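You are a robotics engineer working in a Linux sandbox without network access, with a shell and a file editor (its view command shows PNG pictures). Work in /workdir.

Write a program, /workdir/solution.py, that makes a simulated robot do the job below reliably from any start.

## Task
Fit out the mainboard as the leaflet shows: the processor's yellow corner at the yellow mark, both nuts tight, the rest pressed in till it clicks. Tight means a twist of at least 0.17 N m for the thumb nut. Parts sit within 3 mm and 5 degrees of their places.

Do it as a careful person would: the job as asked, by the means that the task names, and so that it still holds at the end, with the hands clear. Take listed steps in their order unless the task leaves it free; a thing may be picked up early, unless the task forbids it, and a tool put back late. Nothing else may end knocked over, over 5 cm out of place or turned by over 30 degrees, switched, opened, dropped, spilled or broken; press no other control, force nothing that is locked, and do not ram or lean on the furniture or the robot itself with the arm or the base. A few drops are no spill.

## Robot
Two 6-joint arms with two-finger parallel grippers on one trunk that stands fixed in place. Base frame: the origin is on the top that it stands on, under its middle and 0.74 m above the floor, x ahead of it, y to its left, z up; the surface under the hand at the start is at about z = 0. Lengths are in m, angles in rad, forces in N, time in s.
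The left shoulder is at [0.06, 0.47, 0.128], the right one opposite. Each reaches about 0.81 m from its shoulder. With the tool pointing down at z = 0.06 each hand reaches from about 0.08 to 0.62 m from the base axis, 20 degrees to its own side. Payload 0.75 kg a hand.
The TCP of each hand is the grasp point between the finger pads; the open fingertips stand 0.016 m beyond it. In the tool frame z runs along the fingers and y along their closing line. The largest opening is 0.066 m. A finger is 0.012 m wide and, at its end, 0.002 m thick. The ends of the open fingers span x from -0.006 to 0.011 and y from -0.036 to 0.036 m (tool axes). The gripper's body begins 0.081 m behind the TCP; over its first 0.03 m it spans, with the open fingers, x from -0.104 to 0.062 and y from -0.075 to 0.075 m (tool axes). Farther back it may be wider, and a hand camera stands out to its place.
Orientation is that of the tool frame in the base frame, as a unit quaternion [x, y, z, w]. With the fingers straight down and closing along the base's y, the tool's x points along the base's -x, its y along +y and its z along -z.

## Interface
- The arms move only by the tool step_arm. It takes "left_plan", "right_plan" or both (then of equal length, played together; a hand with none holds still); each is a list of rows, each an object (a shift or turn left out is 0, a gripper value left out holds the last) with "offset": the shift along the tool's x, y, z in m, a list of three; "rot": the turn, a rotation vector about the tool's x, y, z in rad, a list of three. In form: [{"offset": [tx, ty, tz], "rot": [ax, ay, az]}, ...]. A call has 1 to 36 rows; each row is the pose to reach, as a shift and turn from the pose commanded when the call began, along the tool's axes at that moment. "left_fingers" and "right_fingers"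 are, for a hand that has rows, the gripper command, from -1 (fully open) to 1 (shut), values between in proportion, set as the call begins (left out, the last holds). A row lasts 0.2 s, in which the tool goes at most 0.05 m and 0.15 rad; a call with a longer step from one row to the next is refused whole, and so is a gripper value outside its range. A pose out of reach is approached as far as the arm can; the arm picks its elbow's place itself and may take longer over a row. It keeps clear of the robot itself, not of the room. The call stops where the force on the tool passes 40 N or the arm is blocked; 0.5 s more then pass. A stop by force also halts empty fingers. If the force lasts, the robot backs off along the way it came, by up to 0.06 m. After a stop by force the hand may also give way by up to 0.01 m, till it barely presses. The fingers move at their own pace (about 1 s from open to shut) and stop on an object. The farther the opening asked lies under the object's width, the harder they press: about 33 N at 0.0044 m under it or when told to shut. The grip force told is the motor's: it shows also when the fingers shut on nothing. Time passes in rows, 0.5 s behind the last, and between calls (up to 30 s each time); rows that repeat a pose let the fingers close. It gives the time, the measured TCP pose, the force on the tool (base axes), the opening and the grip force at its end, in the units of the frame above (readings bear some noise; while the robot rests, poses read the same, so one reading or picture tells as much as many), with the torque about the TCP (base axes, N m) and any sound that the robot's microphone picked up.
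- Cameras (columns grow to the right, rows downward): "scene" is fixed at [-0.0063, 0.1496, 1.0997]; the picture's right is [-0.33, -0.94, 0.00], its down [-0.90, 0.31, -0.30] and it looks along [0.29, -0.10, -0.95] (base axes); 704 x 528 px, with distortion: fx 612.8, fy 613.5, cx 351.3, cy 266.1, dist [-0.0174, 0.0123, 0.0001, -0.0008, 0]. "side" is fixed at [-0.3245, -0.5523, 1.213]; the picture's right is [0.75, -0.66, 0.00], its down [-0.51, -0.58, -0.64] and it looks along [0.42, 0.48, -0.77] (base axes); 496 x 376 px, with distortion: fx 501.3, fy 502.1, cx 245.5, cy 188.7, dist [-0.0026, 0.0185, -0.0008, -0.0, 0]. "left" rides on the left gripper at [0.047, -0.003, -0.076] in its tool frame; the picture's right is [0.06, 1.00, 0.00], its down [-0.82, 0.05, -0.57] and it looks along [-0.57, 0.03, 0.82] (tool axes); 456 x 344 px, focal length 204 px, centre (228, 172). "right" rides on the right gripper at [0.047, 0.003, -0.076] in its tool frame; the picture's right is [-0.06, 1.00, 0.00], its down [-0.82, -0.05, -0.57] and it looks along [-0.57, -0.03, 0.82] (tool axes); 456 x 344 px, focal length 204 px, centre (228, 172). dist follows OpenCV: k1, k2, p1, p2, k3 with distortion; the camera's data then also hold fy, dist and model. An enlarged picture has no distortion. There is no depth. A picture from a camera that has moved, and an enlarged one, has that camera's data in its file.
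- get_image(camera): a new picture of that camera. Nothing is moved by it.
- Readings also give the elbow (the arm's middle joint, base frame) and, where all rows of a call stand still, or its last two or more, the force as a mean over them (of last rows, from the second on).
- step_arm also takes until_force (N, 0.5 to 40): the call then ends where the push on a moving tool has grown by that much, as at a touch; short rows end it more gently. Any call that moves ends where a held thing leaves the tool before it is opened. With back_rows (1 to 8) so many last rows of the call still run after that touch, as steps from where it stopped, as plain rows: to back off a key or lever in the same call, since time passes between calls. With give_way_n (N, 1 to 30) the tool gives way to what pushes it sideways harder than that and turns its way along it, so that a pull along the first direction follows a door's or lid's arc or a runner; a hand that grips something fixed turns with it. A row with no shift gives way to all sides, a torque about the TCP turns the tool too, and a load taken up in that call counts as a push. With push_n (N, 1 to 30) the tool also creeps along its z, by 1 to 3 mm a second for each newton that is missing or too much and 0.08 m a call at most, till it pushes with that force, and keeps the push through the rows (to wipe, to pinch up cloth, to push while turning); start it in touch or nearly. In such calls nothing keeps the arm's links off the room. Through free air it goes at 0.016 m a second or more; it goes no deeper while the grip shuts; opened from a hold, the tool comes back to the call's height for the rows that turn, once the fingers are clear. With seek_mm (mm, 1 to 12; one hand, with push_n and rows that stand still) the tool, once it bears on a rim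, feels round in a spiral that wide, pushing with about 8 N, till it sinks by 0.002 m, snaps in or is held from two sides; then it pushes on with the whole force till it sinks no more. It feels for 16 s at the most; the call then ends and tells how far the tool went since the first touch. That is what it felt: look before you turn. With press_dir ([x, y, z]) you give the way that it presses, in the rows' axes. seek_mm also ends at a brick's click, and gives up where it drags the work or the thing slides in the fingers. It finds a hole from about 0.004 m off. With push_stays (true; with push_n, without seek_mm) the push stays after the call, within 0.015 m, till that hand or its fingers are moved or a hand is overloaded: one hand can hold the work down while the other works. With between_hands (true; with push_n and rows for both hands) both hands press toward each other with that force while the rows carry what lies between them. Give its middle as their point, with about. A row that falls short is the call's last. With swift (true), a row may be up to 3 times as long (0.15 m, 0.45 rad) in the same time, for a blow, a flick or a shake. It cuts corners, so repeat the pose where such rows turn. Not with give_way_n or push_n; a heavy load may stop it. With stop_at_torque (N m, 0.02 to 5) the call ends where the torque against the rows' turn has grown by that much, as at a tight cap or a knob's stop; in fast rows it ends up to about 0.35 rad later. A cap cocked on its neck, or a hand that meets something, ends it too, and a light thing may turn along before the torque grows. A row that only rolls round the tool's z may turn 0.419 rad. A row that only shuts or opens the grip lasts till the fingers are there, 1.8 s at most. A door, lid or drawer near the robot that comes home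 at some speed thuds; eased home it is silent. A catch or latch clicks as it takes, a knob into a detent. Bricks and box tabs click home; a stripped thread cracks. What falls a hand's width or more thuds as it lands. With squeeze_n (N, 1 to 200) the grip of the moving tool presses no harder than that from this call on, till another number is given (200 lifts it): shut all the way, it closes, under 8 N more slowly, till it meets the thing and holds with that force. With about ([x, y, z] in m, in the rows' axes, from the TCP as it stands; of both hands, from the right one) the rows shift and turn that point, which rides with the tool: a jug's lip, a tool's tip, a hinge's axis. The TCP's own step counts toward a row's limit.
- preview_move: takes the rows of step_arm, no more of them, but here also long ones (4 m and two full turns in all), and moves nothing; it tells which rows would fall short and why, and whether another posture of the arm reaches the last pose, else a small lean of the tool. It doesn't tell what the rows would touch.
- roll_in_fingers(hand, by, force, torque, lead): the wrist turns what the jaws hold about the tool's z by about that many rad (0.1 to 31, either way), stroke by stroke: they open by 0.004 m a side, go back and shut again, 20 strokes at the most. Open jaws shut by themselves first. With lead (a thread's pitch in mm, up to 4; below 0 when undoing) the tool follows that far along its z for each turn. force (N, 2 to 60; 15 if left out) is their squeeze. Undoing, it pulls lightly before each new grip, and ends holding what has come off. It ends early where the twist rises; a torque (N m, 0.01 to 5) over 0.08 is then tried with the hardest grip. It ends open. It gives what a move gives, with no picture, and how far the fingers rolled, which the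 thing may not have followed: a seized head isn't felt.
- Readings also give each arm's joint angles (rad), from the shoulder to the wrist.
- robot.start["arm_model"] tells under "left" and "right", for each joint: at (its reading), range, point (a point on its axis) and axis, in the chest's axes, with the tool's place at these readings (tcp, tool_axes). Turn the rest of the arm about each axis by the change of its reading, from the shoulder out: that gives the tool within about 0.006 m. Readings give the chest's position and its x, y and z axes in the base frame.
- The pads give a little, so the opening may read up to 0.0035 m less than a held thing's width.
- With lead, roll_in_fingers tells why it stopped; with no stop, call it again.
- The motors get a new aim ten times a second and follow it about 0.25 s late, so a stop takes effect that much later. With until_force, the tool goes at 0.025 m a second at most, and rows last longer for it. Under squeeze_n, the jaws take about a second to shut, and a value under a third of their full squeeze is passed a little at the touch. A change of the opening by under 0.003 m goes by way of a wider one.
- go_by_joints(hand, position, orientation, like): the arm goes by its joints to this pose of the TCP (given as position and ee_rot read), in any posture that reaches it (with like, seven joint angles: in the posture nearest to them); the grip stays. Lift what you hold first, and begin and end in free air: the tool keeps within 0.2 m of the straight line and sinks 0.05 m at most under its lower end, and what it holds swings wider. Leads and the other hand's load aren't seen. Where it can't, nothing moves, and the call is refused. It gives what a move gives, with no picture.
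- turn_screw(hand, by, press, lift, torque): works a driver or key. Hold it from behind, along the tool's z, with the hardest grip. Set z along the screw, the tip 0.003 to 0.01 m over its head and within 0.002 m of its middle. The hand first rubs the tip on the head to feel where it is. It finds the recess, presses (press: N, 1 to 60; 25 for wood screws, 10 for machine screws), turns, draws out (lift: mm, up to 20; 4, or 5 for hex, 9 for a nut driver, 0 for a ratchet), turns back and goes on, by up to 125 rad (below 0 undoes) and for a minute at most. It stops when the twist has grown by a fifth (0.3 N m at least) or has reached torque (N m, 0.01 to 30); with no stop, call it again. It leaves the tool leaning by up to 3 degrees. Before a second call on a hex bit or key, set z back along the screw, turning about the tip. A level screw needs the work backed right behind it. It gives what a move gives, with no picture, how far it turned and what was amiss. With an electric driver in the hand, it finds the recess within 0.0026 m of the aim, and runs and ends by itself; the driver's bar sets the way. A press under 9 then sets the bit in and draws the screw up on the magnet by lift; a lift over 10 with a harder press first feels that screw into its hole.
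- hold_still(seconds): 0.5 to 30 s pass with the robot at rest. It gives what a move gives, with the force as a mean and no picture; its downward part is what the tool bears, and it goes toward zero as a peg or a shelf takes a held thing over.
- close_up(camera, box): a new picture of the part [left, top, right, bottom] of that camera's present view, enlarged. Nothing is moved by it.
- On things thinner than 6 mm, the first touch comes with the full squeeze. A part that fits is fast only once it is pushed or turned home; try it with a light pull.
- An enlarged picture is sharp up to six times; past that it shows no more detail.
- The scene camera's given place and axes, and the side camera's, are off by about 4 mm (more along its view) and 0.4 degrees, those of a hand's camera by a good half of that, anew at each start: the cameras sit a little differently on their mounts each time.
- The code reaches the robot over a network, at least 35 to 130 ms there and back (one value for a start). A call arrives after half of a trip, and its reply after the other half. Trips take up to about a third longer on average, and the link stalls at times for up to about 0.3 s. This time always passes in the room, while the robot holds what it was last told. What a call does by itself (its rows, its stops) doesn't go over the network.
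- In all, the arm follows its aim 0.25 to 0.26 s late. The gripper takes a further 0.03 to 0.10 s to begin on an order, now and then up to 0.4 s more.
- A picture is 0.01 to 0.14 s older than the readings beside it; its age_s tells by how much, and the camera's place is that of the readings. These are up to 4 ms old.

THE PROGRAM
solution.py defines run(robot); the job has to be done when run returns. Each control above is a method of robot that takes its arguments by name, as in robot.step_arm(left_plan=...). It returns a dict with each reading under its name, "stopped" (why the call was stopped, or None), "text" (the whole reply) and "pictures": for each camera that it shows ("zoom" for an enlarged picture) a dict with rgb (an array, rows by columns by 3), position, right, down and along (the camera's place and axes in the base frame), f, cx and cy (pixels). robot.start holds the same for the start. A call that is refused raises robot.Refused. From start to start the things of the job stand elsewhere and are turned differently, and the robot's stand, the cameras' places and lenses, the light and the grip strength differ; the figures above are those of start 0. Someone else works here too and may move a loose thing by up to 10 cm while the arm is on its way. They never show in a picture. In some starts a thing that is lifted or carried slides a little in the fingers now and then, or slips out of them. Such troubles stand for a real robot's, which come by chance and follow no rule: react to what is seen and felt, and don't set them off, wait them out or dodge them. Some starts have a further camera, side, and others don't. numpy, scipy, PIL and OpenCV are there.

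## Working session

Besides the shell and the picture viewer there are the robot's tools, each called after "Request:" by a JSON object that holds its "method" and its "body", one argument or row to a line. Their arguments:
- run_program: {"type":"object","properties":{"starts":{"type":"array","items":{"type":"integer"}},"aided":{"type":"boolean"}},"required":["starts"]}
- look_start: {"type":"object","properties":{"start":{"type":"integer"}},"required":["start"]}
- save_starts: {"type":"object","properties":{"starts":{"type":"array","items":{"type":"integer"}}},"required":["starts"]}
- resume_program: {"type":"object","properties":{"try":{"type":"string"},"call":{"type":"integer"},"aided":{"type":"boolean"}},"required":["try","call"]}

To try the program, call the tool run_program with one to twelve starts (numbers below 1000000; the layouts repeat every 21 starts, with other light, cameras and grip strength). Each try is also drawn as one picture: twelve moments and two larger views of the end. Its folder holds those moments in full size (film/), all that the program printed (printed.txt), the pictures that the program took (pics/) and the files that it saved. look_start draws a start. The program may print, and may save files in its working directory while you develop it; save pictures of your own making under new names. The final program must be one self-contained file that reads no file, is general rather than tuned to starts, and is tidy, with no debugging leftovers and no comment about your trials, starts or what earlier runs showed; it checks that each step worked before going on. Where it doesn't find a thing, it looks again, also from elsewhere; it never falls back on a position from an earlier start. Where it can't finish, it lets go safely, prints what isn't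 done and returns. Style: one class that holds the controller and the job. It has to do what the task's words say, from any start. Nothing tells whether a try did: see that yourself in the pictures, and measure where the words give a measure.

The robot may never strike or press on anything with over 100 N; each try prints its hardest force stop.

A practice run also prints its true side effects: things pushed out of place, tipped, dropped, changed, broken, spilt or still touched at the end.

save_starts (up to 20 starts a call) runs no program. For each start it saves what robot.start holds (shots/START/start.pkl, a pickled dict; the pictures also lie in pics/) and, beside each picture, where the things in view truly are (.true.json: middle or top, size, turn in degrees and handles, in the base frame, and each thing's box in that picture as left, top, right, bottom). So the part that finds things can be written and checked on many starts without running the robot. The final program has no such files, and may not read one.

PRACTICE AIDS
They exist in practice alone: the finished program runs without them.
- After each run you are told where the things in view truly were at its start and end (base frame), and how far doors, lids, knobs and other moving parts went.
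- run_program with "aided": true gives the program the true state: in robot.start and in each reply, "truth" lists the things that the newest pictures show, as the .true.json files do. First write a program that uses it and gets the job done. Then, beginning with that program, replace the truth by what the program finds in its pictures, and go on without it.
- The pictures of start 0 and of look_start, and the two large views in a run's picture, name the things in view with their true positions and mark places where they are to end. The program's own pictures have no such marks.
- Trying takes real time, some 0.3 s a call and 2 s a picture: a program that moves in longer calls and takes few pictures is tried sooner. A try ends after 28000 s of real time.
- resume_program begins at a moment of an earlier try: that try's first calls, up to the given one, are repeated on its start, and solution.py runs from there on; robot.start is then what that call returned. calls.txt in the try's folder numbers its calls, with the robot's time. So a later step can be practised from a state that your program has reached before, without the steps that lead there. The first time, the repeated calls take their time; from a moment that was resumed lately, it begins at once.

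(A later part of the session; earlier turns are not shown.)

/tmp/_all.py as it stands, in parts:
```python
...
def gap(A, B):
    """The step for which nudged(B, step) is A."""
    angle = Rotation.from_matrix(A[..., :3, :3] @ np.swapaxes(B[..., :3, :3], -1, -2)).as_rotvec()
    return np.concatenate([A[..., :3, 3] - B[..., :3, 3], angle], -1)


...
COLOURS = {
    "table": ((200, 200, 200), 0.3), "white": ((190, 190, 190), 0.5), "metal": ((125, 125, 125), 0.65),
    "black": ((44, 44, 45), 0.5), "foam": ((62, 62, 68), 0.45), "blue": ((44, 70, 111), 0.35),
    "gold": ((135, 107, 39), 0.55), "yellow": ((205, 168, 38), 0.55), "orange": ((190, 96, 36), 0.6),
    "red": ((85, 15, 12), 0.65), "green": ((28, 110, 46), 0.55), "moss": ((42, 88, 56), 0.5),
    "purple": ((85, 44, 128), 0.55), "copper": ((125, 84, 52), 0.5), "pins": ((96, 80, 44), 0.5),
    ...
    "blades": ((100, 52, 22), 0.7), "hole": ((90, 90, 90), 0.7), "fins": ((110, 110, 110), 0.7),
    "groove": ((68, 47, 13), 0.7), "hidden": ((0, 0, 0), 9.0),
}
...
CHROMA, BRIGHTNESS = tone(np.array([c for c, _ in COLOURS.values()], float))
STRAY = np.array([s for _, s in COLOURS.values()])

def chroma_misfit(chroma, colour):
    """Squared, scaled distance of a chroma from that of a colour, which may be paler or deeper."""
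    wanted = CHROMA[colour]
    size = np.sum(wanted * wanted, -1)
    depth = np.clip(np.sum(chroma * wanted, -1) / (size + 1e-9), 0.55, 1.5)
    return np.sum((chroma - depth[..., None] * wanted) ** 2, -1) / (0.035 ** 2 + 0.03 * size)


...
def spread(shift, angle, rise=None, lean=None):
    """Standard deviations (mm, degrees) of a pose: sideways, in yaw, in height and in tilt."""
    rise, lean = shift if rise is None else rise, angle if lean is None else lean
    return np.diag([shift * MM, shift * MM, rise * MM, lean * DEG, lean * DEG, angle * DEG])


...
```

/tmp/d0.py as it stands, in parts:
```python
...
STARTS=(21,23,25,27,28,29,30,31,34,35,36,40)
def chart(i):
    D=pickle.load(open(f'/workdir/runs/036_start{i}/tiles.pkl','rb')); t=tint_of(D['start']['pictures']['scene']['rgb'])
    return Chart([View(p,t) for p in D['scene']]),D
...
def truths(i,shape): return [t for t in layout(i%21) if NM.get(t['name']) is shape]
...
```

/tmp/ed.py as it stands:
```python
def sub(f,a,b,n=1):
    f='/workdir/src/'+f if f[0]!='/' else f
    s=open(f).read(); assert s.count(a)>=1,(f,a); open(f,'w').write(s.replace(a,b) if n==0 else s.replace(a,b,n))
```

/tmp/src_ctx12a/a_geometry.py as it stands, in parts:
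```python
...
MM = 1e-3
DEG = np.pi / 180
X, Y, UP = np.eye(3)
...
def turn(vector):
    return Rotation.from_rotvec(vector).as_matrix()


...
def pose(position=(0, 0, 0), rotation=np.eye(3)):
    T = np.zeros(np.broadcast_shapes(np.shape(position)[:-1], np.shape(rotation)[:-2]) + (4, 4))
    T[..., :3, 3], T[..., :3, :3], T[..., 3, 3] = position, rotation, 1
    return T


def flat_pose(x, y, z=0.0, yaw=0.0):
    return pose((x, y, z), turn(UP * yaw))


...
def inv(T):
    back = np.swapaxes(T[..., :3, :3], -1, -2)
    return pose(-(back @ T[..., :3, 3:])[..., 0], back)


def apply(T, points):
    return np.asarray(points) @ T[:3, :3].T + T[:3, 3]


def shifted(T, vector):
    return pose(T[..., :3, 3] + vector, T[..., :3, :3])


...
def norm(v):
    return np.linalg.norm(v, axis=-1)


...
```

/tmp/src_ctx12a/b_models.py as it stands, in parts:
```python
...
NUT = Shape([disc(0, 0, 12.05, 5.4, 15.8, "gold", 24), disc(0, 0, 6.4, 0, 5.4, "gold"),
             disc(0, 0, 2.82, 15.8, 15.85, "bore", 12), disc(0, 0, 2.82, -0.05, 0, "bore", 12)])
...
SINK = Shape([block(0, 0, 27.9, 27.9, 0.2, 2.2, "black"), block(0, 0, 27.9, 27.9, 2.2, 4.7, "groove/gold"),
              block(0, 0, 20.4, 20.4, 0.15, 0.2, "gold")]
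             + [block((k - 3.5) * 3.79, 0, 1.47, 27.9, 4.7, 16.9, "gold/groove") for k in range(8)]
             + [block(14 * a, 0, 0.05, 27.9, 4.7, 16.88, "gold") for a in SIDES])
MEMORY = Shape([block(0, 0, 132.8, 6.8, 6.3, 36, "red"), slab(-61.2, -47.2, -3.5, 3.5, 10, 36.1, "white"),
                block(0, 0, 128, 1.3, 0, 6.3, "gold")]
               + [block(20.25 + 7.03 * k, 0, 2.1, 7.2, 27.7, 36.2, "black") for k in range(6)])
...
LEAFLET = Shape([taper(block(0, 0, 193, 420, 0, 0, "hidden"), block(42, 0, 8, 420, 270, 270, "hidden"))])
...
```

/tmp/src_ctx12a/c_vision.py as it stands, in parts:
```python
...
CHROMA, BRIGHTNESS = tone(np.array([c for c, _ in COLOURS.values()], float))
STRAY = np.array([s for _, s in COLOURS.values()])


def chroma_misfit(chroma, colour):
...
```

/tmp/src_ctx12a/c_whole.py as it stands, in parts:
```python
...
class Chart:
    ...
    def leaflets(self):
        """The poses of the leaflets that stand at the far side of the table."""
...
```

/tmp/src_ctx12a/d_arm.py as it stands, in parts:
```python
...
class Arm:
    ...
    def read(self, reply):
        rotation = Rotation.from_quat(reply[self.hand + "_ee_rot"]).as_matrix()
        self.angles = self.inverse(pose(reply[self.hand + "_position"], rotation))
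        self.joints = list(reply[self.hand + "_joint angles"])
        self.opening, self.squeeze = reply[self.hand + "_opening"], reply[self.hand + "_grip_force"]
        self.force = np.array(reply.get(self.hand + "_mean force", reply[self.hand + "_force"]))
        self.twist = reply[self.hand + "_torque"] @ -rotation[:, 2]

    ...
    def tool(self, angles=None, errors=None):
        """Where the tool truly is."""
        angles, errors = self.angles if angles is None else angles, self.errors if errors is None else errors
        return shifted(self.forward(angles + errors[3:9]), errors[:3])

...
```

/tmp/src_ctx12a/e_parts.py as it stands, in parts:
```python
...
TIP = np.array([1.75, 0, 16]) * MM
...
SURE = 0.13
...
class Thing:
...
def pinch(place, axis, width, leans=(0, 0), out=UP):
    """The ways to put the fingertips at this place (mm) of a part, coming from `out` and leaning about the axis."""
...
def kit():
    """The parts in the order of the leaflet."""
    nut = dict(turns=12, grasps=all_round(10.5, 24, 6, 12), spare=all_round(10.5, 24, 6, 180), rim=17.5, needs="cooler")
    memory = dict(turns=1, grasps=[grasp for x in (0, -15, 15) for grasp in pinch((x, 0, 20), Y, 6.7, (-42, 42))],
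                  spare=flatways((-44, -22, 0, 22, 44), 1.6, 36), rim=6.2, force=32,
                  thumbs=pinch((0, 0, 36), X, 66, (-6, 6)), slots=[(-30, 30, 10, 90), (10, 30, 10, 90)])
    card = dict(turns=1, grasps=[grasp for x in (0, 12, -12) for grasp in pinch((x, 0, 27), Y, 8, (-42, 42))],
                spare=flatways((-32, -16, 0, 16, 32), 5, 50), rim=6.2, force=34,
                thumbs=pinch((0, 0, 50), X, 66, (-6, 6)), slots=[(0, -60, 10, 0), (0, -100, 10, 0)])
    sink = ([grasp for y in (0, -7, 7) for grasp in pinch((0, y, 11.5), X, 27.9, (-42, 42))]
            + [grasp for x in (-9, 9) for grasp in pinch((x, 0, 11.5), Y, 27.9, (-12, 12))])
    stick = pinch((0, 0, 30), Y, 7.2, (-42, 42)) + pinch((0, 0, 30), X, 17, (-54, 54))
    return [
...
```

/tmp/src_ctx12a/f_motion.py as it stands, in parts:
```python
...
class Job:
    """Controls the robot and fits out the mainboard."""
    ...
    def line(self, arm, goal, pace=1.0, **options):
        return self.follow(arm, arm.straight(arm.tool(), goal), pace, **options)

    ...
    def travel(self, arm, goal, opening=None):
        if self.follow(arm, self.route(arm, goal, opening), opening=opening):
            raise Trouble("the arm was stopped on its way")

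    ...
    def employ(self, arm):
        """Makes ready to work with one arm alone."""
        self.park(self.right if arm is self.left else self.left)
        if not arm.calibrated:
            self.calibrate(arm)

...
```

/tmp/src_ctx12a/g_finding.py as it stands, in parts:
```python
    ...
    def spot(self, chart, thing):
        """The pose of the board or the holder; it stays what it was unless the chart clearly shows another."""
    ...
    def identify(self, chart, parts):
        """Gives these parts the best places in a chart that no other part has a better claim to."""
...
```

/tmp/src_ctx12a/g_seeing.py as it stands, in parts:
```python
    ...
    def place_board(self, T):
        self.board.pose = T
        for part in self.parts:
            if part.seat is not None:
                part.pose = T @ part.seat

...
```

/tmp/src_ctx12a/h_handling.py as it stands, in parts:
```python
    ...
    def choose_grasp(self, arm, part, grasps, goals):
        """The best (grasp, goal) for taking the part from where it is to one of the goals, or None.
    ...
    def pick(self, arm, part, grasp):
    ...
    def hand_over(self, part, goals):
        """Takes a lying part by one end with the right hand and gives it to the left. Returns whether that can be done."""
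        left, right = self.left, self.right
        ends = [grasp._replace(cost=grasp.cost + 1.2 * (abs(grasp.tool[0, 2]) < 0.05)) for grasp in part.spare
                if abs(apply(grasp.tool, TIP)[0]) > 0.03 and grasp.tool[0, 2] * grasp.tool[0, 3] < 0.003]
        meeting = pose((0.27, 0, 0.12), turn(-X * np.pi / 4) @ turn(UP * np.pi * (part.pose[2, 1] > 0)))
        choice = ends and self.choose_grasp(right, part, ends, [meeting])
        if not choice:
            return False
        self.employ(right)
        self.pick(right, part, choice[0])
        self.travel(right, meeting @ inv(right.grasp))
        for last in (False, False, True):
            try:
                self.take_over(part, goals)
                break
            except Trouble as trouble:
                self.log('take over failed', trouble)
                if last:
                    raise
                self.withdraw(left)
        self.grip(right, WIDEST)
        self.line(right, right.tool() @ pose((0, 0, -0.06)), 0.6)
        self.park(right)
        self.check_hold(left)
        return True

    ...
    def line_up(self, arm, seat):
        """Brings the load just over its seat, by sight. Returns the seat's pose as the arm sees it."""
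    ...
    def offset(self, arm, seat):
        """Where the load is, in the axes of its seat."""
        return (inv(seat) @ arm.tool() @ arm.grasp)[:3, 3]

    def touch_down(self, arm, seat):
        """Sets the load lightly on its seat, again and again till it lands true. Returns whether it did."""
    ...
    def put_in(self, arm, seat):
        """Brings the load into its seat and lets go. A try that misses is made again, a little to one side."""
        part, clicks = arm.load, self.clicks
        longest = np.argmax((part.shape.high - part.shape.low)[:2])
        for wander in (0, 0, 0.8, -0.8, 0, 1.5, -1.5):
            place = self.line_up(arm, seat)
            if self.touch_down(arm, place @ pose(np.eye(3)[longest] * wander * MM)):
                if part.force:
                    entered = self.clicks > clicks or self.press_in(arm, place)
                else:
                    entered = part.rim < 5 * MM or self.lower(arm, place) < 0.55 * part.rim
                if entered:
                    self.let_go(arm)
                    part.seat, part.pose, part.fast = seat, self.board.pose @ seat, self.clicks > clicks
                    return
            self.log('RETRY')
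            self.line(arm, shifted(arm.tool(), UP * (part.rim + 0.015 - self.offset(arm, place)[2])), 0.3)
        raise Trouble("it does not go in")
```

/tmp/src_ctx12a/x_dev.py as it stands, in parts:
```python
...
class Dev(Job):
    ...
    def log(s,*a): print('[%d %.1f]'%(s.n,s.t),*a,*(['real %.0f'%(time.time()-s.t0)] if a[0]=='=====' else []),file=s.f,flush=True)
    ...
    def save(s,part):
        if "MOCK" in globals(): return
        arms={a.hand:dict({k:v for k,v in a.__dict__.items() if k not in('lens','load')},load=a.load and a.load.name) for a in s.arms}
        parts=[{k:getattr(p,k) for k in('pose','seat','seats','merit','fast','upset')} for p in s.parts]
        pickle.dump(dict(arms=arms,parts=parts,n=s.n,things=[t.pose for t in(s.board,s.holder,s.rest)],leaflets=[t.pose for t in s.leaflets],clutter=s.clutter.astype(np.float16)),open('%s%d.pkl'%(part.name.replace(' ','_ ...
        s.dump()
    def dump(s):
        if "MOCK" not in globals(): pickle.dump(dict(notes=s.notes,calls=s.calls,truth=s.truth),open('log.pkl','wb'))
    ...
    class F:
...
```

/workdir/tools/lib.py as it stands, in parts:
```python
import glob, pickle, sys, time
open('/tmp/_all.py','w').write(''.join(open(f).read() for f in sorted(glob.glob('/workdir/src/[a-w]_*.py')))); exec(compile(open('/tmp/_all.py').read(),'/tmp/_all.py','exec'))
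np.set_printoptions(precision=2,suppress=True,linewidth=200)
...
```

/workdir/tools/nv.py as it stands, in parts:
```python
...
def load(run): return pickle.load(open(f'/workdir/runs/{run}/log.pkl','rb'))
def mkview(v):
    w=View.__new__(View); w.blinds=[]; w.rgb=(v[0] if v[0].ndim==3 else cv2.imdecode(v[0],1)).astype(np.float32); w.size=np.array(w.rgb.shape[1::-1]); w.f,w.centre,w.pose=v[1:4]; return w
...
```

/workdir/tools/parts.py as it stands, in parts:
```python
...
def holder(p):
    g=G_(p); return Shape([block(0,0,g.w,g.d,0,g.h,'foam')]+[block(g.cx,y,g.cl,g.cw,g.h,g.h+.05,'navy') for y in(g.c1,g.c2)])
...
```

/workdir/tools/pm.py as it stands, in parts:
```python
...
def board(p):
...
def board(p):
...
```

```bash
cd /workdir && cat > /tmp/e1.py <<'E'
exec(open('/tmp/ed.py').read())
sub('h_handling.py','''        """Takes a lying part by one end with the right hand and gives it to the left. Returns whether that can be done."""
        left, right = self.left, self.right
        ends = [grasp._replace(cost=grasp.cost + 1.2 * (abs(grasp.tool[0, 2]) < 0.05)) for grasp in part.spare
                if abs(apply(grasp.tool, TIP)[0]) > 0.03 and grasp.tool[0, 2] * grasp.tool[0, 3] < 0.003]
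        meeting = pose((0.27, 0, 0.12), turn(-X * np.pi / 4) @ turn(UP * np.pi * (part.pose[2, 1] > 0)))
        choice = ends and self.choose_grasp(right, part, ends, [meeting])
        if not choice:
            return False
        self.employ(right)
        self.pick(right, part, choice[0])
        self.travel(right, meeting @ inv(right.grasp))
''','''        """Takes a flat part by one end with the right hand and gives it to the left. Returns whether that can be done."""
        left, right = self.left, self.right
        ends = [grasp._replace(cost=grasp.cost + 1.2 * (abs(grasp.tool[0, 2]) < 0.05)) for grasp in part.spare
                if abs(apply(grasp.tool, TIP)[0]) > 0.03 and grasp.tool[0, 2] * grasp.tool[0, 3] < 0.003]
        meetings = [pose((0.27, 0, 0.12), turn(-X * np.pi / 4) @ turn(UP * np.pi * (part.pose[2, 1] > 0)))]
        if part.shape is MEMORY and part.pose[2, 2] > 0.9:
            near = np.sign((right.shoulder - part.pose[:3, 3]) @ part.pose[:3, 0])
            ends = [grasp for grasp in pinch((50 * near, 0, 22), Y, 6.7, sorted((30 * near, 42 * near)))
                    if grasp.tool[2, 0] > 0]
            meetings = [flat_pose(0.27, 0.02, 0.08, -near * yaw * DEG) for yaw in (45, 70, 95)]
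        choice = ends and self.choose_grasp(right, part, ends, meetings)
        if not choice:
            return False
        self.employ(right)
        self.pick(right, part, choice[0])
        self.travel(right, choice[1] @ inv(right.grasp))
''')
sub('e_parts.py','''grasps=[grasp for x in (0, -15, 15) for grasp in pinch((x, 0, 20), Y, 6.7, (-42, 42))],
                  spare''','''grasps=[grasp for x in range(-30, 31, 15) for grasp in pinch((x, 0, 20), Y, 6.7, (-42, 42))],
                  spare''')
sub('h_handling.py','''        """Brings the load into its seat and lets go. A try that misses is made again, a little to one side."""
        part, clicks = arm.load, self.clicks
        longest = np.argmax((part.shape.high - part.shape.low)[:2])
        for wander in (0, 0, 0.8, -0.8, 0, 1.5, -1.5):
            place = self.line_up(arm, seat)
            if self.touch_down(arm, place @ pose(np.eye(3)[longest] * wander * MM)):
''','''        """Brings the load into its seat and lets go. After a miss it aims at the likeliest spot not yet tried."""
        part, clicks = arm.load, self.clicks
        spots = np.array(list(itertools.product(np.arange(-2, 2.1, 0.25), repeat=2))) * MM
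        odds = np.exp(-0.5 * norm(spots / (1.1 * MM, 0.8 * MM)) ** 2)
        for _ in range(8):
            place = self.line_up(arm, seat)
            if self.touch_down(arm, place @ flat_pose(*spots[odds.argmax()])):
''')
sub('h_handling.py','''            self.log('RETRY')
            self.line(arm, shifted(arm.tool(), UP * (part.rim + 0.015 - self.offset(arm, place)[2])), 0.3)
''','''            miss = self.offset(arm, place)
            odds *= 1 - 0.55 * np.exp(-(norm(spots - miss[:2]) / MM) ** 2)
            self.log('RETRY', spots[odds.argmax()] / MM)
            self.line(arm, shifted(arm.tool(), UP * (part.rim + 0.015 - miss[2])), 0.3)
''')
E
python3 /tmp/e1.py && cat > /tmp/xforce.py <<'E'

_fetch=Job.fetch
def fetch(self,part):
    goals = [self.board.pose @ seat for seat in part.seats]
    if part.shape is MEMORY and not self.setbacks and part.pose[2,2]>.9:
        if 'second' in part.name:
            if self.hand_over(part,goals): return part.seats[0]
            self.log('NO HANDOVER')
        else:
            near=np.sign((self.left.shoulder-part.pose[:3,3])@part.pose[:3,0])
            c=self.choose_grasp(self.left,part,[g for g in part.grasps if apply(g.tool,TIP)[0]*near>.025 and abs(g.tool[0,2])>.55],goals)
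            if c: self.pick(self.left,part,c[0]); return inv(self.board.pose)@c[1]
            self.log('NO OFFCENTRE')
    return _fetch(self,part)
Job.fetch=fetch
E
python3 tools/build.py src/x_dev.py /tmp/xforce.py && (bash /tmp/sum.sh 5 12 13 > /tmp/s1.txt & bash /tmp/sum.sh 14 17 2 >/tmp/s2.txt; wait; cat /tmp/s1.txt /tmp/s2.txt; for i in 5 12 13 14 17 2; do grep -h "TAKE.*memory\|NO HAND\|NO OFF\|take over" /tmp/mock$i/log.txt; done)
python3 - <<'E'
import numpy as np, itertools
spots=np.array(list(itertools.product(np.arange(-2,2.1,.25),repeat=2))); n=lambda v:np.linalg.norm(v,axis=-1)
odds=np.exp(-.5*n(spots/(1.1,.8))**2); rs=np.random.RandomState(0)
for k in range(8):
    a=spots[odds.argmax()]; land=a+rs.randn(2)*(.4,.25)+(0,-.4); print(a,land.round(1)); odds*=1-.55*np.exp(-n(spots-land)**2)
E
```

```text
2087 lines
The mainboard is fitted out.;mock 5 sim 662 s, cpu 18 s;

The mainboard is fitted out.;mock 12 sim 726 s, cpu 19 s;

      1  TROUBLE it does not go in
The mainboard is fitted out.;mock 13 sim 756 s, cpu 20 s;

      1  TROUBLE it does not go in
The mainboard is fitted out.;mock 14 sim 682 s, cpu 21 s;

The mainboard is fitted out.;mock 17 sim 642 s, cpu 15 s;

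The mainboard is fitted out.;mock 2 sim 653 s, cpu 18 s;

[220 315.4] TAKE left first memory module tip [-30.   0.  20.] z [ 0.59  0.   -0.81] cost 4.9 open 23 clear 8.0 low 27.2
[248 352.4] TAKE right second memory module tip [-50.   0.  22.] z [ 0.5   0.   -0.87] cost 5.5 open 23 clear 8.0 low 29.6
[259 379.8] TAKE left second memory module tip [ 0.  0. 20.] z [-0.31  0.   -0.95] cost 1.4 open 23 clear 8.0 low 98.5
[224 319.4] TAKE left first memory module tip [-30.   0.  20.] z [ 0.59  0.   -0.81] cost 4.9 open 23 clear 8.0 low 27.2
[252 358.2] TAKE right second memory module tip [-50.   0.  22.] z [ 0.5   0.   -0.87] cost 5.4 open 23 clear 8.0 low 29.6
[263 385.2] TAKE left second memory module tip [ 0.  0. 20.] z [-0.31  0.   -0.95] cost 1.4 open 23 clear 8.0 low 98.5
[224 315.4] TAKE left first memory module tip [-30.   0.  20.] z [ 0.59  0.   -0.81] cost 4.8 open 23 clear 8.0 low 27.2
[252 351.6] TAKE right second memory module tip [-50.   0.  22.] z [ 0.5   0.   -0.87] cost 5.4 open 23 clear 8.0 low 29.6
[263 378.6] TAKE left second memory module tip [ 0.  0. 20.] z [-0.31  0.   -0.95] cost 1.4 open 23 clear 8.0 low 98.5
[219 306.8] TAKE left first memory module tip [-30.   0.  20.] z [ 0.59  0.   -0.81] cost 4.9 open 23 clear 8.0 low 27.2
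[247 344.6] TAKE right second memory module tip [-50.   0.  22.] z [ 0.5   0.   -0.87] cost 5.4 open 23 clear 8.0 low 29.6
[258 371.2] TAKE left second memory module tip [ 0.  0. 20.] z [-0.31  0.   -0.95] cost 1.4 open 23 clear 8.0 low 98.5
[219 320.0] TAKE left first memory module tip [-30.   0.  20.] z [ 0.59  0.   -0.81] cost 4.9 open 23 clear 4.2 low 27.2
[251 374.6] TAKE right second memory module tip [-50.   0.  22.] z [ 0.5   0.   -0.87] cost 5.4 open 23 clear 8.0 low 29.6
[262 400.6] TAKE left second memory module tip [ 0.  0. 20.] z [-0.21  0.   -0.98] cost 2.0 open 23 clear 3.5 low 99.0
[217 306.8] TAKE left first memory module tip [-30.   0.  20.] z [ 0.59  0.   -0.81] cost 4.9 open 23 clear 8.0 low 27.2
[246 351.2] TAKE right second memory module tip [-50.   0.  22.] z [ 0.5   0.   -0.87] cost 5.4 open 23 clear 8.0 low 29.6
[257 377.8] TAKE left second memory module tip [ 0.  0. 20.] z [-0.31  0.   -0.95] cost 1.4 open 23 clear 8.0 low 98.5
[0. 0.] [ 0.7 -0.3]
[-0.5  0. ] [-0.1  0.2]
[-0.75 -0.25] [-0.  -0.9]
[-1.  0.] [-0.6 -0.4]
[0.5  0.75] [0.5 0.5]
[-1.25  0.25] [-1.2  0.2]
[1.5 0. ] [ 1.8 -0.4]
[-0.5  1. ] [-0.3  0.7]
```

```bash
cd /workdir && cat > /tmp/u3.py <<'E'
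import sys; A=sys.argv[1:]; sys.argv=['x']; exec(open('/workdir/tools/nv.py').read().split("if __name__")[0])
data=[]
for r in sorted(glob.glob('/workdir/runs/03[7-9]_*/log.pkl')+glob.glob('/workdir/runs/04[1-9]_*/log.pkl')):
    for i,n in enumerate(pickle.load(open(r,'rb'))['notes']):
        if n['what'].endswith('heat sink') and not n['what'].startswith(('above','aside')): data.append((r.split('/')[3],i,n))
pickle.dump(data,open('/tmp/sinks.pkl','wb')); print(len(data))
print(sorted(round(n['score'],2) for _,_,n in data))
low=sorted(data,key=lambda d:d[2]['score'])[:12]
save([cv2.resize(np.clip(mkview(n['views'][-1]).rgb,0,255).astype(np.uint8),(456,344)) for _,_,n in low],4,w=380,labels=['%s %d %s %.2f'%(r[-7:],i,n['what'][:5],n['score']) for r,i,n in low])
E
OMP_NUM_THREADS=1 python3 /tmp/u3.py
```

```text
203
[np.float64(0.16), np.float64(0.18), np.float64(0.18), np.float64(0.18), np.float64(0.19), np.float64(0.2), np.float64(0.22), np.float64(0.22), np.float64(0.23), np.float64(0.23), np.float64(0.23), np.float64(0.23), np.float64(0.24), np.float64(0.24), np.float64(0.24), np.float64(0.24), np.float64(0.25), np.float64(0.25), np.float64(0.25), np.float64(0.25), np.float64(0.27), np.float64(0.28), np.float64(0.28), np.float64(0.28), np.float64(0.28), np.float64(0.28), np.float64(0.29), np.float64(0.29), np.float64(0.29), np.float64(0.29), np.float64(0.29), np.float64(0.29), np.float64(0.3), np.float64(0.31), np.float64(0.31), np.float64(0.32), np.float64(0.33), np.float64(0.34), np.float64(0.34), np.float64(0.36), np.float64(0.36), np.float64(0.37), np.float64(0.37), np.float64(0.37), np.float64(0.38), np.float64(0.38), np.float64(0.38), np.float64(0.39), np.float64(0.39), np.float64(0.39), np.float64(0.41), np.float64(0.43), np.float64(0.43), np.float64(0.43), np.float64(0.44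), np.float64(0.44), np.float64(0.44), np.float64(0.45), np.float64(0.45), np.float64(0.45), np.float64(0.46), np.float64(0.46), np.float64(0.46), np.float64(0.46), np.float64(0.46), np.float64(0.46), np.float64(0.47), np.float64(0.47), np.float64(0.47), np.float64(0.47), np.float64(0.47), np.float64(0.48), np.float64(0.48), np.float64(0.48), np.float64(0.48), np.float64(0.49), np.float64(0.49), np.float64(0.49), np.float64(0.49), np.float64(0.49), np.float64(0.49), np.float64(0.5), np.float64(0.5), np.float64(0.5), np.float64(0.5), np.float64(0.5), np.float64(0.51), np.float64(0.51), np.float64(0.51), np.float64(0.51), np.float64(0.51), np.float64(0.51), np.float64(0.52), np.float64(0.52), np.float64(0.52), np.float64(0.53), np.float64(0.53), np.float64(0.54), np.float64(0.55), np.float64(0.56), np.float64(0.56), np.float64(0.57), np.float64(0.57), np.float64(0.57), np.float64(0.57), np.float64(0.57), np.float64(0.58), np.float64(0.58), np.float64(0.58), np.float64(0.58), np.float64(0.6), np.float64(0.6), np.float64(0.6), np.float64(0.6), np.float64(0.6), np.float64(0.6), np.float64(0.61), np.float64(0.61), np.float64(0.61), np.float64(0.61), np.float64(0.62), np.float64(0.62), np.float64(0.62), np.float64(0.62), np.float64(0.62), np.float64(0.63), np.float64(0.63), np.float64(0.63), np.float64(0.64), np.float64(0.64), np.float64(0.64), np.float64(0.64), np.float64(0.65), np.float64(0.65), np.float64(0.65), np.float64(0.65), np.float64(0.65), np.float64(0.66), np.float64(0.66), np.float64(0.66), np.float64(0.66), np.float64(0.67), np.float64(0.67), np.float64(0.67), np.float64(0.67), np.float64(0.67), np.float64(0.68), np.float64(0.68), np.float64(0.68), np.float64(0.68), np.float64(0.68), np.float64(0.68), np.float64(0.69), np.float64(0.69), np.float64(0.7), np.float64(0.7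), np.float64(0.7), np.float64(0.7), np.float64(0.7), np.float64(0.71), np.float64(0.71), np.float64(0.71), np.float64(0.71), np.float64(0.72), np.float64(0.72), np.float64(0.72), np.float64(0.72), np.float64(0.72), np.float64(0.72), np.float64(0.73), np.float64(0.73), np.float64(0.73), np.float64(0.73), np.float64(0.74), np.float64(0.74), np.float64(0.74), np.float64(0.74), np.float64(0.75), np.float64(0.75), np.float64(0.75), np.float64(0.75), np.float64(0.76), np.float64(0.76), np.float64(0.76), np.float64(0.76), np.float64(0.76), np.float64(0.77), np.float64(0.79), np.float64(0.79), np.float64(0.79), np.float64(0.8), np.float64(0.8), np.float64(0.81), np.float64(0.81), np.float64(0.81), np.float64(0.82), np.float64(0.82), np.float64(0.82), np.float64(0.84), np.float64(0.85), np.float64(0.87), np.float64(0.88), np.float64(0.88)]
```

View /tmp/a.png

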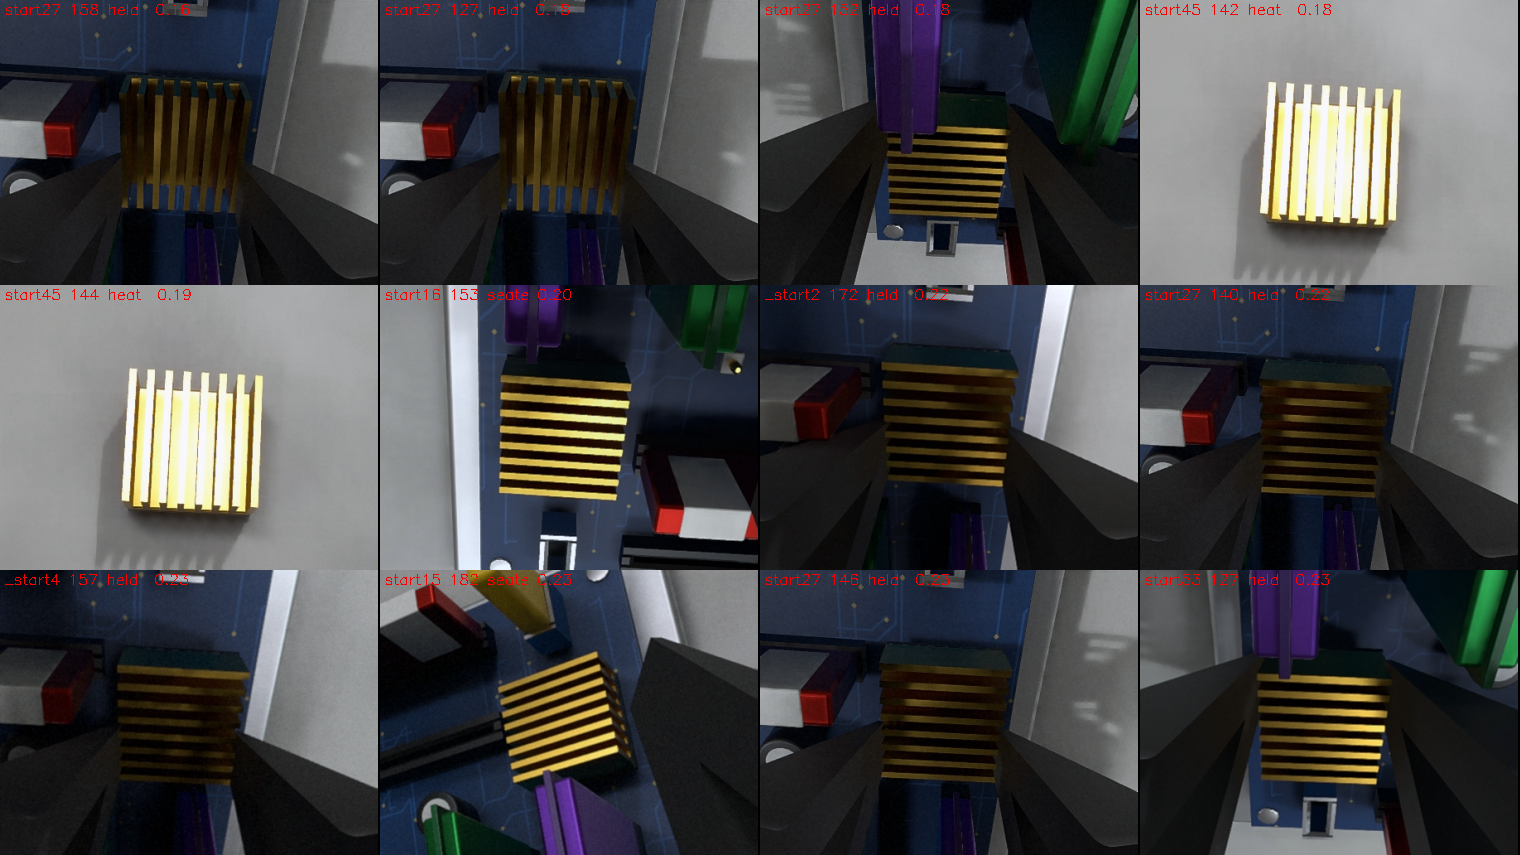

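```bash
cd /workdir && cat > /tmp/u4.py <<'E'
import sys; sys.argv=['x']; exec(open('/workdir/tools/nv.py').read().split("if __name__")[0])
data=pickle.load(open('/tmp/sinks.pkl','rb'))
S=open('/tmp/_all.py').read()
def variant(k):
    t=S
    if k>=1: t=t.replace('"groove": ((68, 47, 13), 0.7)','"groove": ((68, 47, 13), 1.3)')
    if k>=2: t=t.replace('"groove": ((68, 47, 13), 1.3)','"groove": ((46, 31, 11), 1.3)')
    if k>=3:
        a='''        hue = (np.exp(-0.5 * chroma_misfit(chroma[:, 1:-5], a)) + 0.1) * \\
              (np.exp(-0.5 * chroma_misfit(chroma[:, 5:-1], b)) + 0.1) / 1.21
'''
        assert a in t
        t=t.replace(a,'''        glare = rgb.max(2) > 235
        hue = np.prod([np.maximum(np.exp(-0.5 * chroma_misfit(chroma[:, span], side)), glare[:, span] & SHINY[side]) + 0.1
                       for side, span in ((a, slice(1, -5)), (b, slice(5, -1)))], 0) / 1.21
''').replace("STRAY = np","SHINY = np.isin(list(COLOURS), ('gold', 'groove'))\nSTRAY = np")
    g={}; exec(t,g); return g
def one(k):
    g=variant(k); out=[]
    for r,i,n in data:
        v=mkview(n['views'][-1]); v.__class__=g['View']; oth=[(g[a[0]] if isinstance(a[0],str) else g['Shape'](a[0]),T) for a,T in n['others'] if not isinstance(a[0],str) or g.get(a[0]) is not None]
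        f=g['locate'](v,g['SINK'],n['pose'],spread(1.5,1.5,1.5,1.5),oth,500)
        w=g['locate'](v,g['SINK'],n['pose']@flat_pose(0,0,0,np.pi/2),spread(1.5,1.5,1.5,1.5),oth,300)
        out.append((f.score,w.score,norm(gap(f.pose,n['pose'])[:3])/MM))
    return np.array(out)
import multiprocessing as mp
with mp.Pool(2) as p: R=p.map(one,range(4))
for k,o in enumerate(R): print(k,'right',np.percentile(o[:,0],[0,2,5,10,25,50]),'wrong',np.percentile(o[:,1],[50,90,100]),'margin',np.percentile(o[:,0]-o[:,1],[0,2,5,25]),'moved',np.percentile(o[:,2],[50,90,100]))
for j in np.argsort(R[0][:,0])[:10]: print(data[j][0],data[j][1],data[j][2]['what'],[o[j].round(2).tolist() for o in R])
E
OMP_NUM_THREADS=1 timeout 560 python3 /tmp/u4.py; grep -n "def hue_match" -A16 src/c_whole.py
```

```text
0 right [0.12 0.18 0.26 0.31 0.43 0.54] wrong [0.2  0.31 0.82] margin [-0.55 -0.45 -0.01  0.27] moved [0.13 0.43 2.94]
1 right [0.13 0.2  0.31 0.39 0.49 0.6 ] wrong [0.21 0.35 0.86] margin [-0.58 -0.47  0.02  0.32] moved [0.13 0.43 2.93]
2 right [0.12 0.19 0.32 0.43 0.51 0.62] wrong [0.2  0.32 0.86] margin [-0.59 -0.48  0.07  0.37] moved [0.13 0.42 2.2 ]
3 right [0.12 0.26 0.39 0.45 0.54 0.63] wrong [0.2  0.32 0.86] margin [-0.59 -0.48  0.08  0.38] moved [0.14 0.43 2.93]
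037_start27 158 held heat sink [[0.12, 0.55, 1.07], [0.13, 0.56, 1.15], [0.12, 0.57, 1.16], [0.12, 0.57, 1.16]]
037_start27 127 held heat sink [[0.13, 0.57, 0.43], [0.13, 0.58, 0.42], [0.13, 0.59, 0.43], [0.13, 0.59, 0.43]]
037_start27 125 held heat sink [[0.16, 0.62, 0.07], [0.17, 0.64, 0.07], [0.17, 0.65, 0.06], [0.17, 0.65, 0.06]]
037_start27 156 held heat sink [[0.17, 0.62, 0.37], [0.18, 0.65, 0.35], [0.17, 0.66, 0.36], [0.17, 0.66, 0.36]]
039_start16 153 seated heat sink [[0.18, 0.15, 0.02], [0.26, 0.16, 0.01], [0.31, 0.16, 0.04], [0.33, 0.16, 0.04]]
041_start45 144 heat sink [[0.19, 0.08, 0.23], [0.19, 0.1, 0.25], [0.19, 0.08, 0.24], [0.54, 0.1, 1.91]]
041_start45 142 heat sink [[0.19, 0.08, 1.11], [0.2, 0.08, 0.12], [0.19, 0.08, 1.11], [0.54, 0.1, 1.49]]
041_start53 127 held heat sink [[0.22, 0.09, 0.12], [0.35, 0.1, 0.08], [0.45, 0.09, 0.12], [0.45, 0.09, 0.12]]
039_start15 182 seated heat sink [[0.23, 0.12, 0.05], [0.37, 0.14, 0.03], [0.43, 0.13, 0.03], [0.43, 0.13, 0.03]]
037_start27 154 heat sink [[0.25, 0.69, 0.13], [0.27, 0.74, 0.13], [0.25, 0.73, 0.13], [0.26, 0.74, 0.15]]
3:def hue_match(view, shape, T, others, shades=False):
4-    """How well the picture has the shape's hues, and if asked its shades, where the shape should show.
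5-
6-    Each colour counts by the root of its area.
7-    """
8-    corners = np.clip(view.project(apply(T, shape.corners)), 0, view.size)
9-    pixels = np.stack(np.meshgrid(*np.linspace(corners.min(0), corners.max(0), 40).T), -1)
10-    _, colour, _, number = cast([(shape, T), *others, *view.blinds], view.pose[:3, 3], view.rays(pixels.reshape(-1, 2)))
11-    chroma, bright = tone(view.sample(pixels).reshape(-1, 3))
12-    misfit = chroma_misfit(chroma, colour)
13-    if shades:
14-        excess = bright - BRIGHTNESS[colour]
15-        misfit += ((excess - np.median(excess)) / STRAY[colour]) ** 2
16-    misfit, colour = misfit[number == 0], colour[number == 0]
17-    counts = np.bincount(colour, minlength=len(COLOURS))
18-    weight = (0.25 + np.minimum(norm(CHROMA) / 0.1, 1))[colour] / np.sqrt(counts[colour])
19-    return weight @ np.exp(-0.25 * misfit) / (weight.sum() + 1e-9)
```

```bash
cd /workdir && cat > /tmp/e2.py <<'E'
exec(open('/tmp/ed.py').read())
sub('a_geometry.py','"groove": ((68, 47, 13), 0.7)','"groove": ((50, 34, 11), 1.3)')
sub('c_vision.py','''        hue = (np.exp(-0.5 * chroma_misfit(chroma[:, 1:-5], a)) + 0.1) * \\
              (np.exp(-0.5 * chroma_misfit(chroma[:, 5:-1], b)) + 0.1) / 1.21
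''','''        hue, glare = 1, rgb.max(2) > 235
        for side, span in ((a, slice(1, -5)), (b, slice(5, -1))):
            misfit = chroma_misfit(chroma[:, span], side) * ~(glare[:, span] & SHINY[side])
            hue = hue * (np.exp(-0.5 * misfit) + 0.1) / 1.1
''')
sub('c_vision.py','''STRAY = np.array([s for _, s in COLOURS.values()])
''','''STRAY = np.array([s for _, s in COLOURS.values()])
SHINY = np.isin(list(COLOURS), ("gold", "groove"))
''')
E
cp -r src /tmp/src_ctx12b; python3 /tmp/e2.py; cat src/c_whole.py | sed -n 20,200p; ls tools; grep -l "tiles" tools/*.py /tmp/*.py
```

```text
def appraise(view, shape, guess, doubt, others):
    """The pose near a guess that suits the view best, as (merit, pose); the merit goes by edges and colours."""
    fit = locate(view, shape, guess, doubt, others, 800)
    return fit.score * hue_match(view, shape, fit.pose, others, True), fit.pose


def ranked(found):
    return sorted(found, key=lambda item: -item[0])


def shortlist(view, shape, guesses, others):
    """The few poses that suit a view best, as (merit, pose), from many rough guesses."""
    guesses = sorted(guesses, key=lambda T: -hue_match(view, shape, T, others, True))[:40]
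    found = ranked(appraise(view, shape, T, spread(6, 8, 5, 8), others) for T in guesses)[:8]
    return [ranked([(merit, T), appraise(view, shape, T, spread(4, 4, 5, 12), others)])[0] for merit, T in found]


def triangulate(first, second, shape, guesses, others):
    """The pose that suits two views best, as (merit, pose), from poses that suit the first."""
    def cross_check(T):
        sight = apply(T, shape.middle) - first.pose[:3, 3]
        doubt = np.c_[spread(1.2, 2, 1, 6), np.r_[sight / norm(sight) * 9 * MM, 0, 0, 0]]
        merit, T = appraise(second, shape, T, doubt, others)
        return (merit + appraise(first, shape, T, spread(1.2, 0.7), others)[0]) / 2, T

    found = ranked(map(cross_check, guesses))
    again = [cross_check(appraise(view, shape, T, spread(5, 3, 2, 6), others)[1])
             for _, T in found[:2] for view in (first, second)]
    return ranked(found + again)[0]


class Chart:
    """The table as one camera shows it, drawn from above, with how well each cell suits each colour.

    The first view is the camera's whole picture, and the others are enlarged parts of it.
    """

    AREA, LEVEL, CELL = np.array([(0.0, -0.3), (0.68, 0.6)]), 12 * MM, 2 * MM

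    def __init__(self, views):
        self.views, self.eye = views, views[0].pose[:3, 3]
        points = self.grid(self.CELL / 2)
        pixels = views[0].project(points)
        whole, seen = views[0].sample(pixels), ~views[0].hidden(pixels)
        rgb, best = whole.copy(), np.zeros(seen.shape)
        for view in views[1:]:
            pixels = view.project(points)
            margin = np.minimum(pixels, view.size - pixels).min(-1)
            if (margin > best).any():
                tile = view.sample(pixels)[margin > best]
                rgb[margin > best] = tile * np.median((whole[margin > best] + 1) / (tile + 1))
                best = np.maximum(best, margin)
        pixels = rgb[seen][::5]
        rgb *= 200 / np.median(pixels[pixels.sum(1) > np.median(pixels.sum(1))], 0)
        chroma, bright = tone(rgb)
        busy = cv2.GaussianBlur(abs(bright - cv2.GaussianBlur(bright, None, 2)), None, 2)
        plain = np.exp(-0.5 * chroma_misfit(chroma, TABLE) - (busy / 0.05) ** 2) * (bright > np.log(90))
        coarse = functools.partial(cv2.resize, dsize=None, fx=0.5, fy=0.5, interpolation=cv2.INTER_AREA)
        self.suits = [coarse(np.float32(np.exp(-0.5 * (chroma_misfit(chroma, c) + ((bright - BRIGHTNESS[c]) / STRAY[c]) ** 2))
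                                        * (1 - plain) * seen)) for c in range(HIDDEN)]
        self.suits[FINS] *= coarse(np.minimum(busy / 0.15, 1))
        self.covered = coarse(np.float32((1 - plain) * seen))
        self.points, self.tones = self.grid(self.CELL), coarse(np.float32(np.dstack([chroma * 8, bright, seen])))
        strips = cv2.morphologyEx(np.uint8(self.covered > 0.5), cv2.MORPH_OPEN, np.ones((101, 1)))
        self.beyond = (cv2.dilate(strips, np.ones((21, 7))) > 0) & (self.points[..., 1] > 0.5)
        self.middle = self.points[coarse(np.float32(seen)) > 0].mean(0)

    @classmethod
    def grid(cls, step):
        axes = [np.arange(low + step / 2, high, step) for low, high in cls.AREA.T]
        return np.stack(np.meshgrid(*axes, cls.LEVEL, indexing="ij"), -1)[:, :, 0]

    def view_of(self, shape, T):
        """The enlarged view that shows a thing best."""
        corners = apply(T, shape.corners)
        return max(self.views[1:] or self.views,
                   key=lambda view: np.minimum(view.project(corners), view.size - view.project(corners)).min())

    def hidden_by(self, things):
        """The cells that are out of sight or show one of these (shape, pose) pairs."""
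        return self.views[0].hidden(self.views[0].project(self.points), things)

    def changed_since(self, earlier):
        """The cells near which the same camera now shows something else, or that it did not show both times."""
        changed = (norm(self.tones - earlier.tones) > 0.4) | (self.tones[..., -1] < 1)
        changed = cv2.morphologyEx(np.uint8(changed), cv2.MORPH_OPEN, np.ones((2, 2)))
        return cv2.erode(cv2.dilate(changed, np.ones((23, 23))), np.ones((15, 15))) > 0

    def clutter(self, things):
        """For each cell, how far it is to the nearest thing on the table that is none of these (shape, pose) pairs."""
        known = cv2.dilate(np.uint8(self.hidden_by(things) | self.beyond), np.ones((9, 9)))
        rest = cv2.morphologyEx(np.uint8(self.covered > 0.5) & (1 - known), cv2.MORPH_OPEN, np.ones((4, 4)))
        return cv2.distanceTransform(1 - rest, cv2.DIST_L2, 5) * self.CELL

    def candidates(self, shape, poses, count, barred):
        """The places that look most like the shape in one of these poses about the origin, each as (likeness, pose)."""
        likeness = []
        for T in poses:
            T = shifted(T, self.middle * (1, 1, 0))
            corners = self.views[0].on_level(self.views[0].project(apply(T, shape.corners)), self.LEVEL)
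            half = int(abs(corners - self.middle).max() / self.CELL) + 4
            cells = np.stack(np.meshgrid(*[np.arange(-half, half + 1)] * 2, 0, indexing="ij"), -1) * self.CELL
            _, colour, _, number = cast([(shape, T)], self.eye, cells.reshape(-1, 3) + self.middle - self.eye)
            colour, inside = colour.reshape(cells.shape[:2]), number.reshape(cells.shape[:2]) == 0
            ring = (cv2.dilate(np.uint8(inside), np.ones((7, 7))) > cv2.dilate(np.uint8(inside), np.ones((3, 3))))
            areas = np.bincount(colour[inside], minlength=len(COLOURS))
            weight = areas ** 1.5 / (areas + 0.05 * areas.sum()) * (0.5 + np.minimum(norm(CHROMA) / 0.1, 1))
            likeness.append(sum(cv2.filter2D(self.suits[c], -1, weight[c] / weight.sum()
                                             * ((colour == c) / areas[c] - 0.6 * ring / ring.sum()))
                                for c in np.flatnonzero(weight > 0.03 * weight.sum())))
        best, which, found = np.where(barred | self.beyond, -1, np.max(likeness, 0)), np.argmax(likeness, 0), []
        for _ in range(count):
            cell = np.unravel_index(best.argmax(), best.shape)
            found.append((best[cell], shifted(poses[which[cell]], self.points[cell] * (1, 1, 0))))
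            best[norm(self.points - self.points[cell]) < 0.35 * norm(shape.high - shape.low)] = -1
        return found

    def leaflets(self):
        """The poses of the leaflets that stand at the far side of the table."""
        view = self.views[0]
        bright = cv2.GaussianBlur(view.rgb.min(2), None, 2)
        places = np.array([(-88 + 0.454 * w, u, 0.891 * w) for u, w in PRINTED + BLANK]) * MM
        feet = np.stack(np.meshgrid(np.arange(0.45, 0.8, 0.005), np.arange(-0.6, 0.5, 0.005), 0), -1).reshape(-1, 3)
        yaws, scores = np.arange(-20, 21, 2) * DEG, []
        for yaw in yaws:
            pixels = view.project(feet[:, None] + places @ turn(UP * yaw).T)
            at = np.float32(pixels - 0.5)
            values, inside = cv2.remap(bright, at[..., 0], at[..., 1], cv2.INTER_LINEAR), ~view.hidden(pixels)
            paper = np.sum(values * inside * (np.arange(len(places)) >= len(PRINTED)), 1, keepdims=True) \
                / (inside[:, len(PRINTED):].sum(1, keepdims=True) + 1e-9) + 1
            printed, blank = np.split(values / paper, [len(PRINTED)], 1)
            marks = np.c_[np.clip((0.9 - printed) / 0.3, -1, 1), np.clip(1 - abs(blank - 1) / 0.15, -1, 1)]
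            scores.append(np.minimum(*(part.mean(1) for part in np.split(marks * inside, [len(PRINTED)], 1))))
        scores, found = np.array(scores), []
        while scores.max() > 0.42 and len(found) < 2:
            near = abs(feet[:, 1] - feet[scores.max(0).argmax(), 1])
            weight = np.maximum(scores - scores.max() + 0.12, 0) * (near < 0.03)
            found.append(flat_pose(*weight.sum(0) @ feet / weight.sum(), weight.sum(1) @ yaws / weight.sum()))
            scores[:, near < 0.42] = 0
        return found
__pycache__
base0.py
build.py
calls.py
clicks.py
err.py
fix.pkl
kin0.py
lay.py
lg.sh
lib.py
mock.py
mont.py
nv.py
ov.sh
parts.py
plot.py
pm.py
rc.py
rect.py
sec.sh
sh.py
/tmp/d0.py
/tmp/x10.py
```

```bash
cd /workdir && cat /tmp/d0.py | cut -c1-240 | head -30; cat /tmp/x10.py | cut -c1-200 | head -20; ls runs | grep 036
```

```text
exec(open('/workdir/tools/lib.py').read())
sys.path.insert(0,'/workdir/tools'); from lay import layout
STARTS=(21,23,25,27,28,29,30,31,34,35,36,40)
def chart(i):
    D=pickle.load(open(f'/workdir/runs/036_start{i}/tiles.pkl','rb')); t=tint_of(D['start']['pictures']['scene']['rgb'])
    return Chart([View(p,t) for p in D['scene']]),D
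NM={'processor':PROCESSOR,'processor cooler':COOLER,'thumb nut':NUT,'beeper':BEEPER,'cooler fan':FAN,'memory module':MEMORY,'network card':NETWORK_CARD,'sound card':SOUND_CARD,'chip heat sink':SINK,'boot stick':STICK,'mainboard test rig':BO
def truths(i,shape): return [t for t in layout(i%21) if NM.get(t['name']) is shape]
def spun(T,turns): return [flat_pose(0,0,0,a)@T for a in np.arange(0,2*np.pi/turns-1e-6,np.pi/12)]
def experiment(s):
    s.fixtures+=[Thing('leaflet',LEAF,flat_pose(.57,.18)),Thing('pole',POLE,np.eye(4))]
    s.park(s.right); s.park(s.left); out={'start':{k:v for k,v in s.robot.start.items()}}
    for cam in ('scene','side'):
        if cam not in s.robot.start['pictures']: continue
        whole=View(s.robot.start['pictures'][cam]); H=whole.size[::-1]
        g=np.stack(np.meshgrid(np.arange(.04,.66,.02),np.arange(-.24,.58,.02),[0.]),-1).reshape(-1,3); px=whole.project(g); px=px[whole.holds(px)]
        pics=[s.robot.close_up(camera=cam,box=[0,0,int(whole.size[0]),int(whole.size[1])])['pictures']['zoom']]
        if cam=='scene':
          size=whole.size/2.6; lo,hi=px.min(0),px.max(0); n=np.ceil((hi-lo-size)/(size*.75)).astype(int)+1
          for x in np.linspace(lo[0],hi[0]-size[0],n[0]):
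            for y in np.linspace(lo[1],hi[1]-size[1],n[1]):
                if np.all(abs(px-(x,y)-size/2)<size*.4,1).any():
                    pics.append(s.robot.close_up(camera=cam,box=[int(v) for v in(x,y,x+size[0],y+size[1])])['pictures']['zoom'])
        out[cam]=pics
    out['truth']=s.truth; s.call('hold_still',seconds=.5); s.log('tiles',len(out['scene']))
    pickle.dump(out,open('tiles.pkl','wb'))
    if any(abs(t['centre'][0]-.269)<.002 for t in s.robot.start['truth'] if 'rig' in t['name']):
        a=s.left; s.travel(a,pose((.27,.37,.2),turn(Y*np.pi))); R=[]; rs=np.random.RandomState(1)
        while len(R)<260:
036_start21
036_start23
036_start25
036_start27
036_start28
036_start29
036_start30
036_start31
036_start34
036_start35
036_start36
036_start40
```

```bash
cd /workdir && cat > /tmp/u5.py <<'E'
exec(open('/tmp/d0.py').read())
def one(i):
    ch,D=chart(i); F=type('F',(),dict(start=D['start'])); s=Job(F()); s.log=lambda *a:None
    s.leaflets=[Thing(LEAFLET,T) for T in ch.leaflets()]; s.overview=ch
    s.place_board(s.spot(ch,s.board)); s.holder.pose=s.spot(ch,s.holder)
    for _ in range(2): s.identify(ch,[p for p in s.parts if p.merit<SURE])
    out=[]
    for p in s.parts:
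        d=min(norm(np.array(t['centre'])[:2]-apply(p.pose,p.shape.middle)[:2]) for t in truths(i,p.shape)) if p.pose is not None else 9
        if p.shape in(SINK,NUT) or d>.025 or p.merit<.2: out.append('%s %.2f %.0f'%(p.name[:8],p.merit,d*1e3))
    return '%d %s'%(i,' | '.join(out))
import multiprocessing as mp
with mp.Pool(2) as p: print('\n'.join(p.map(one,STARTS,1)))
E
OMP_NUM_THREADS=1 timeout 560 python3 /tmp/u5.py
```

```text
21 first nu 0.84 12 | second n 0.81 12 | heat sin 0.47 12
23 cooler 0.04 28 | first nu 0.85 9 | second n 0.85 8 | heat sin 0.35 8
25 first nu 0.83 11 | second n 0.81 11 | heat sin 0.50 12
27 processo 0.20 10 | cooler 0.00 9000 | first nu 0.32 10 | second n 0.06 431 | first me 0.11 90 | second m 0.05 26 | sound ca 0.00 9000 | heat sin 0.00 9000 | boot sti 0.06 86
28 first nu 0.84 13 | second n 0.82 13 | heat sin 0.54 14
29 processo 0.07 8 | first nu 0.71 8 | second n 0.67 10 | heat sin 0.53 9
30 first nu 0.81 12 | second n 0.81 12 | sound ca 0.14 12 | heat sin 0.66 13
31 cooler 0.16 12 | first nu 0.79 10 | second n 0.75 8 | heat sin 0.48 7
34 first nu 0.84 10 | second n 0.82 10 | heat sin 0.46 10
35 first nu 0.83 7 | second n 0.78 9 | heat sin 0.46 7
36 first nu 0.84 17 | second n 0.77 18 | heat sin 0.54 16
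40 cooler 0.17 3 | first nu 0.84 6 | second n 0.81 5 | heat sin 0.41 5
```

```bash
cd /workdir && python3 tools/build.py src/x_dev.py /tmp/xforce.py && bash /tmp/sum.sh 5
```

```text
2090 lines
The mainboard is fitted out.;mock 5 sim 662 s, cpu 13 s;
```

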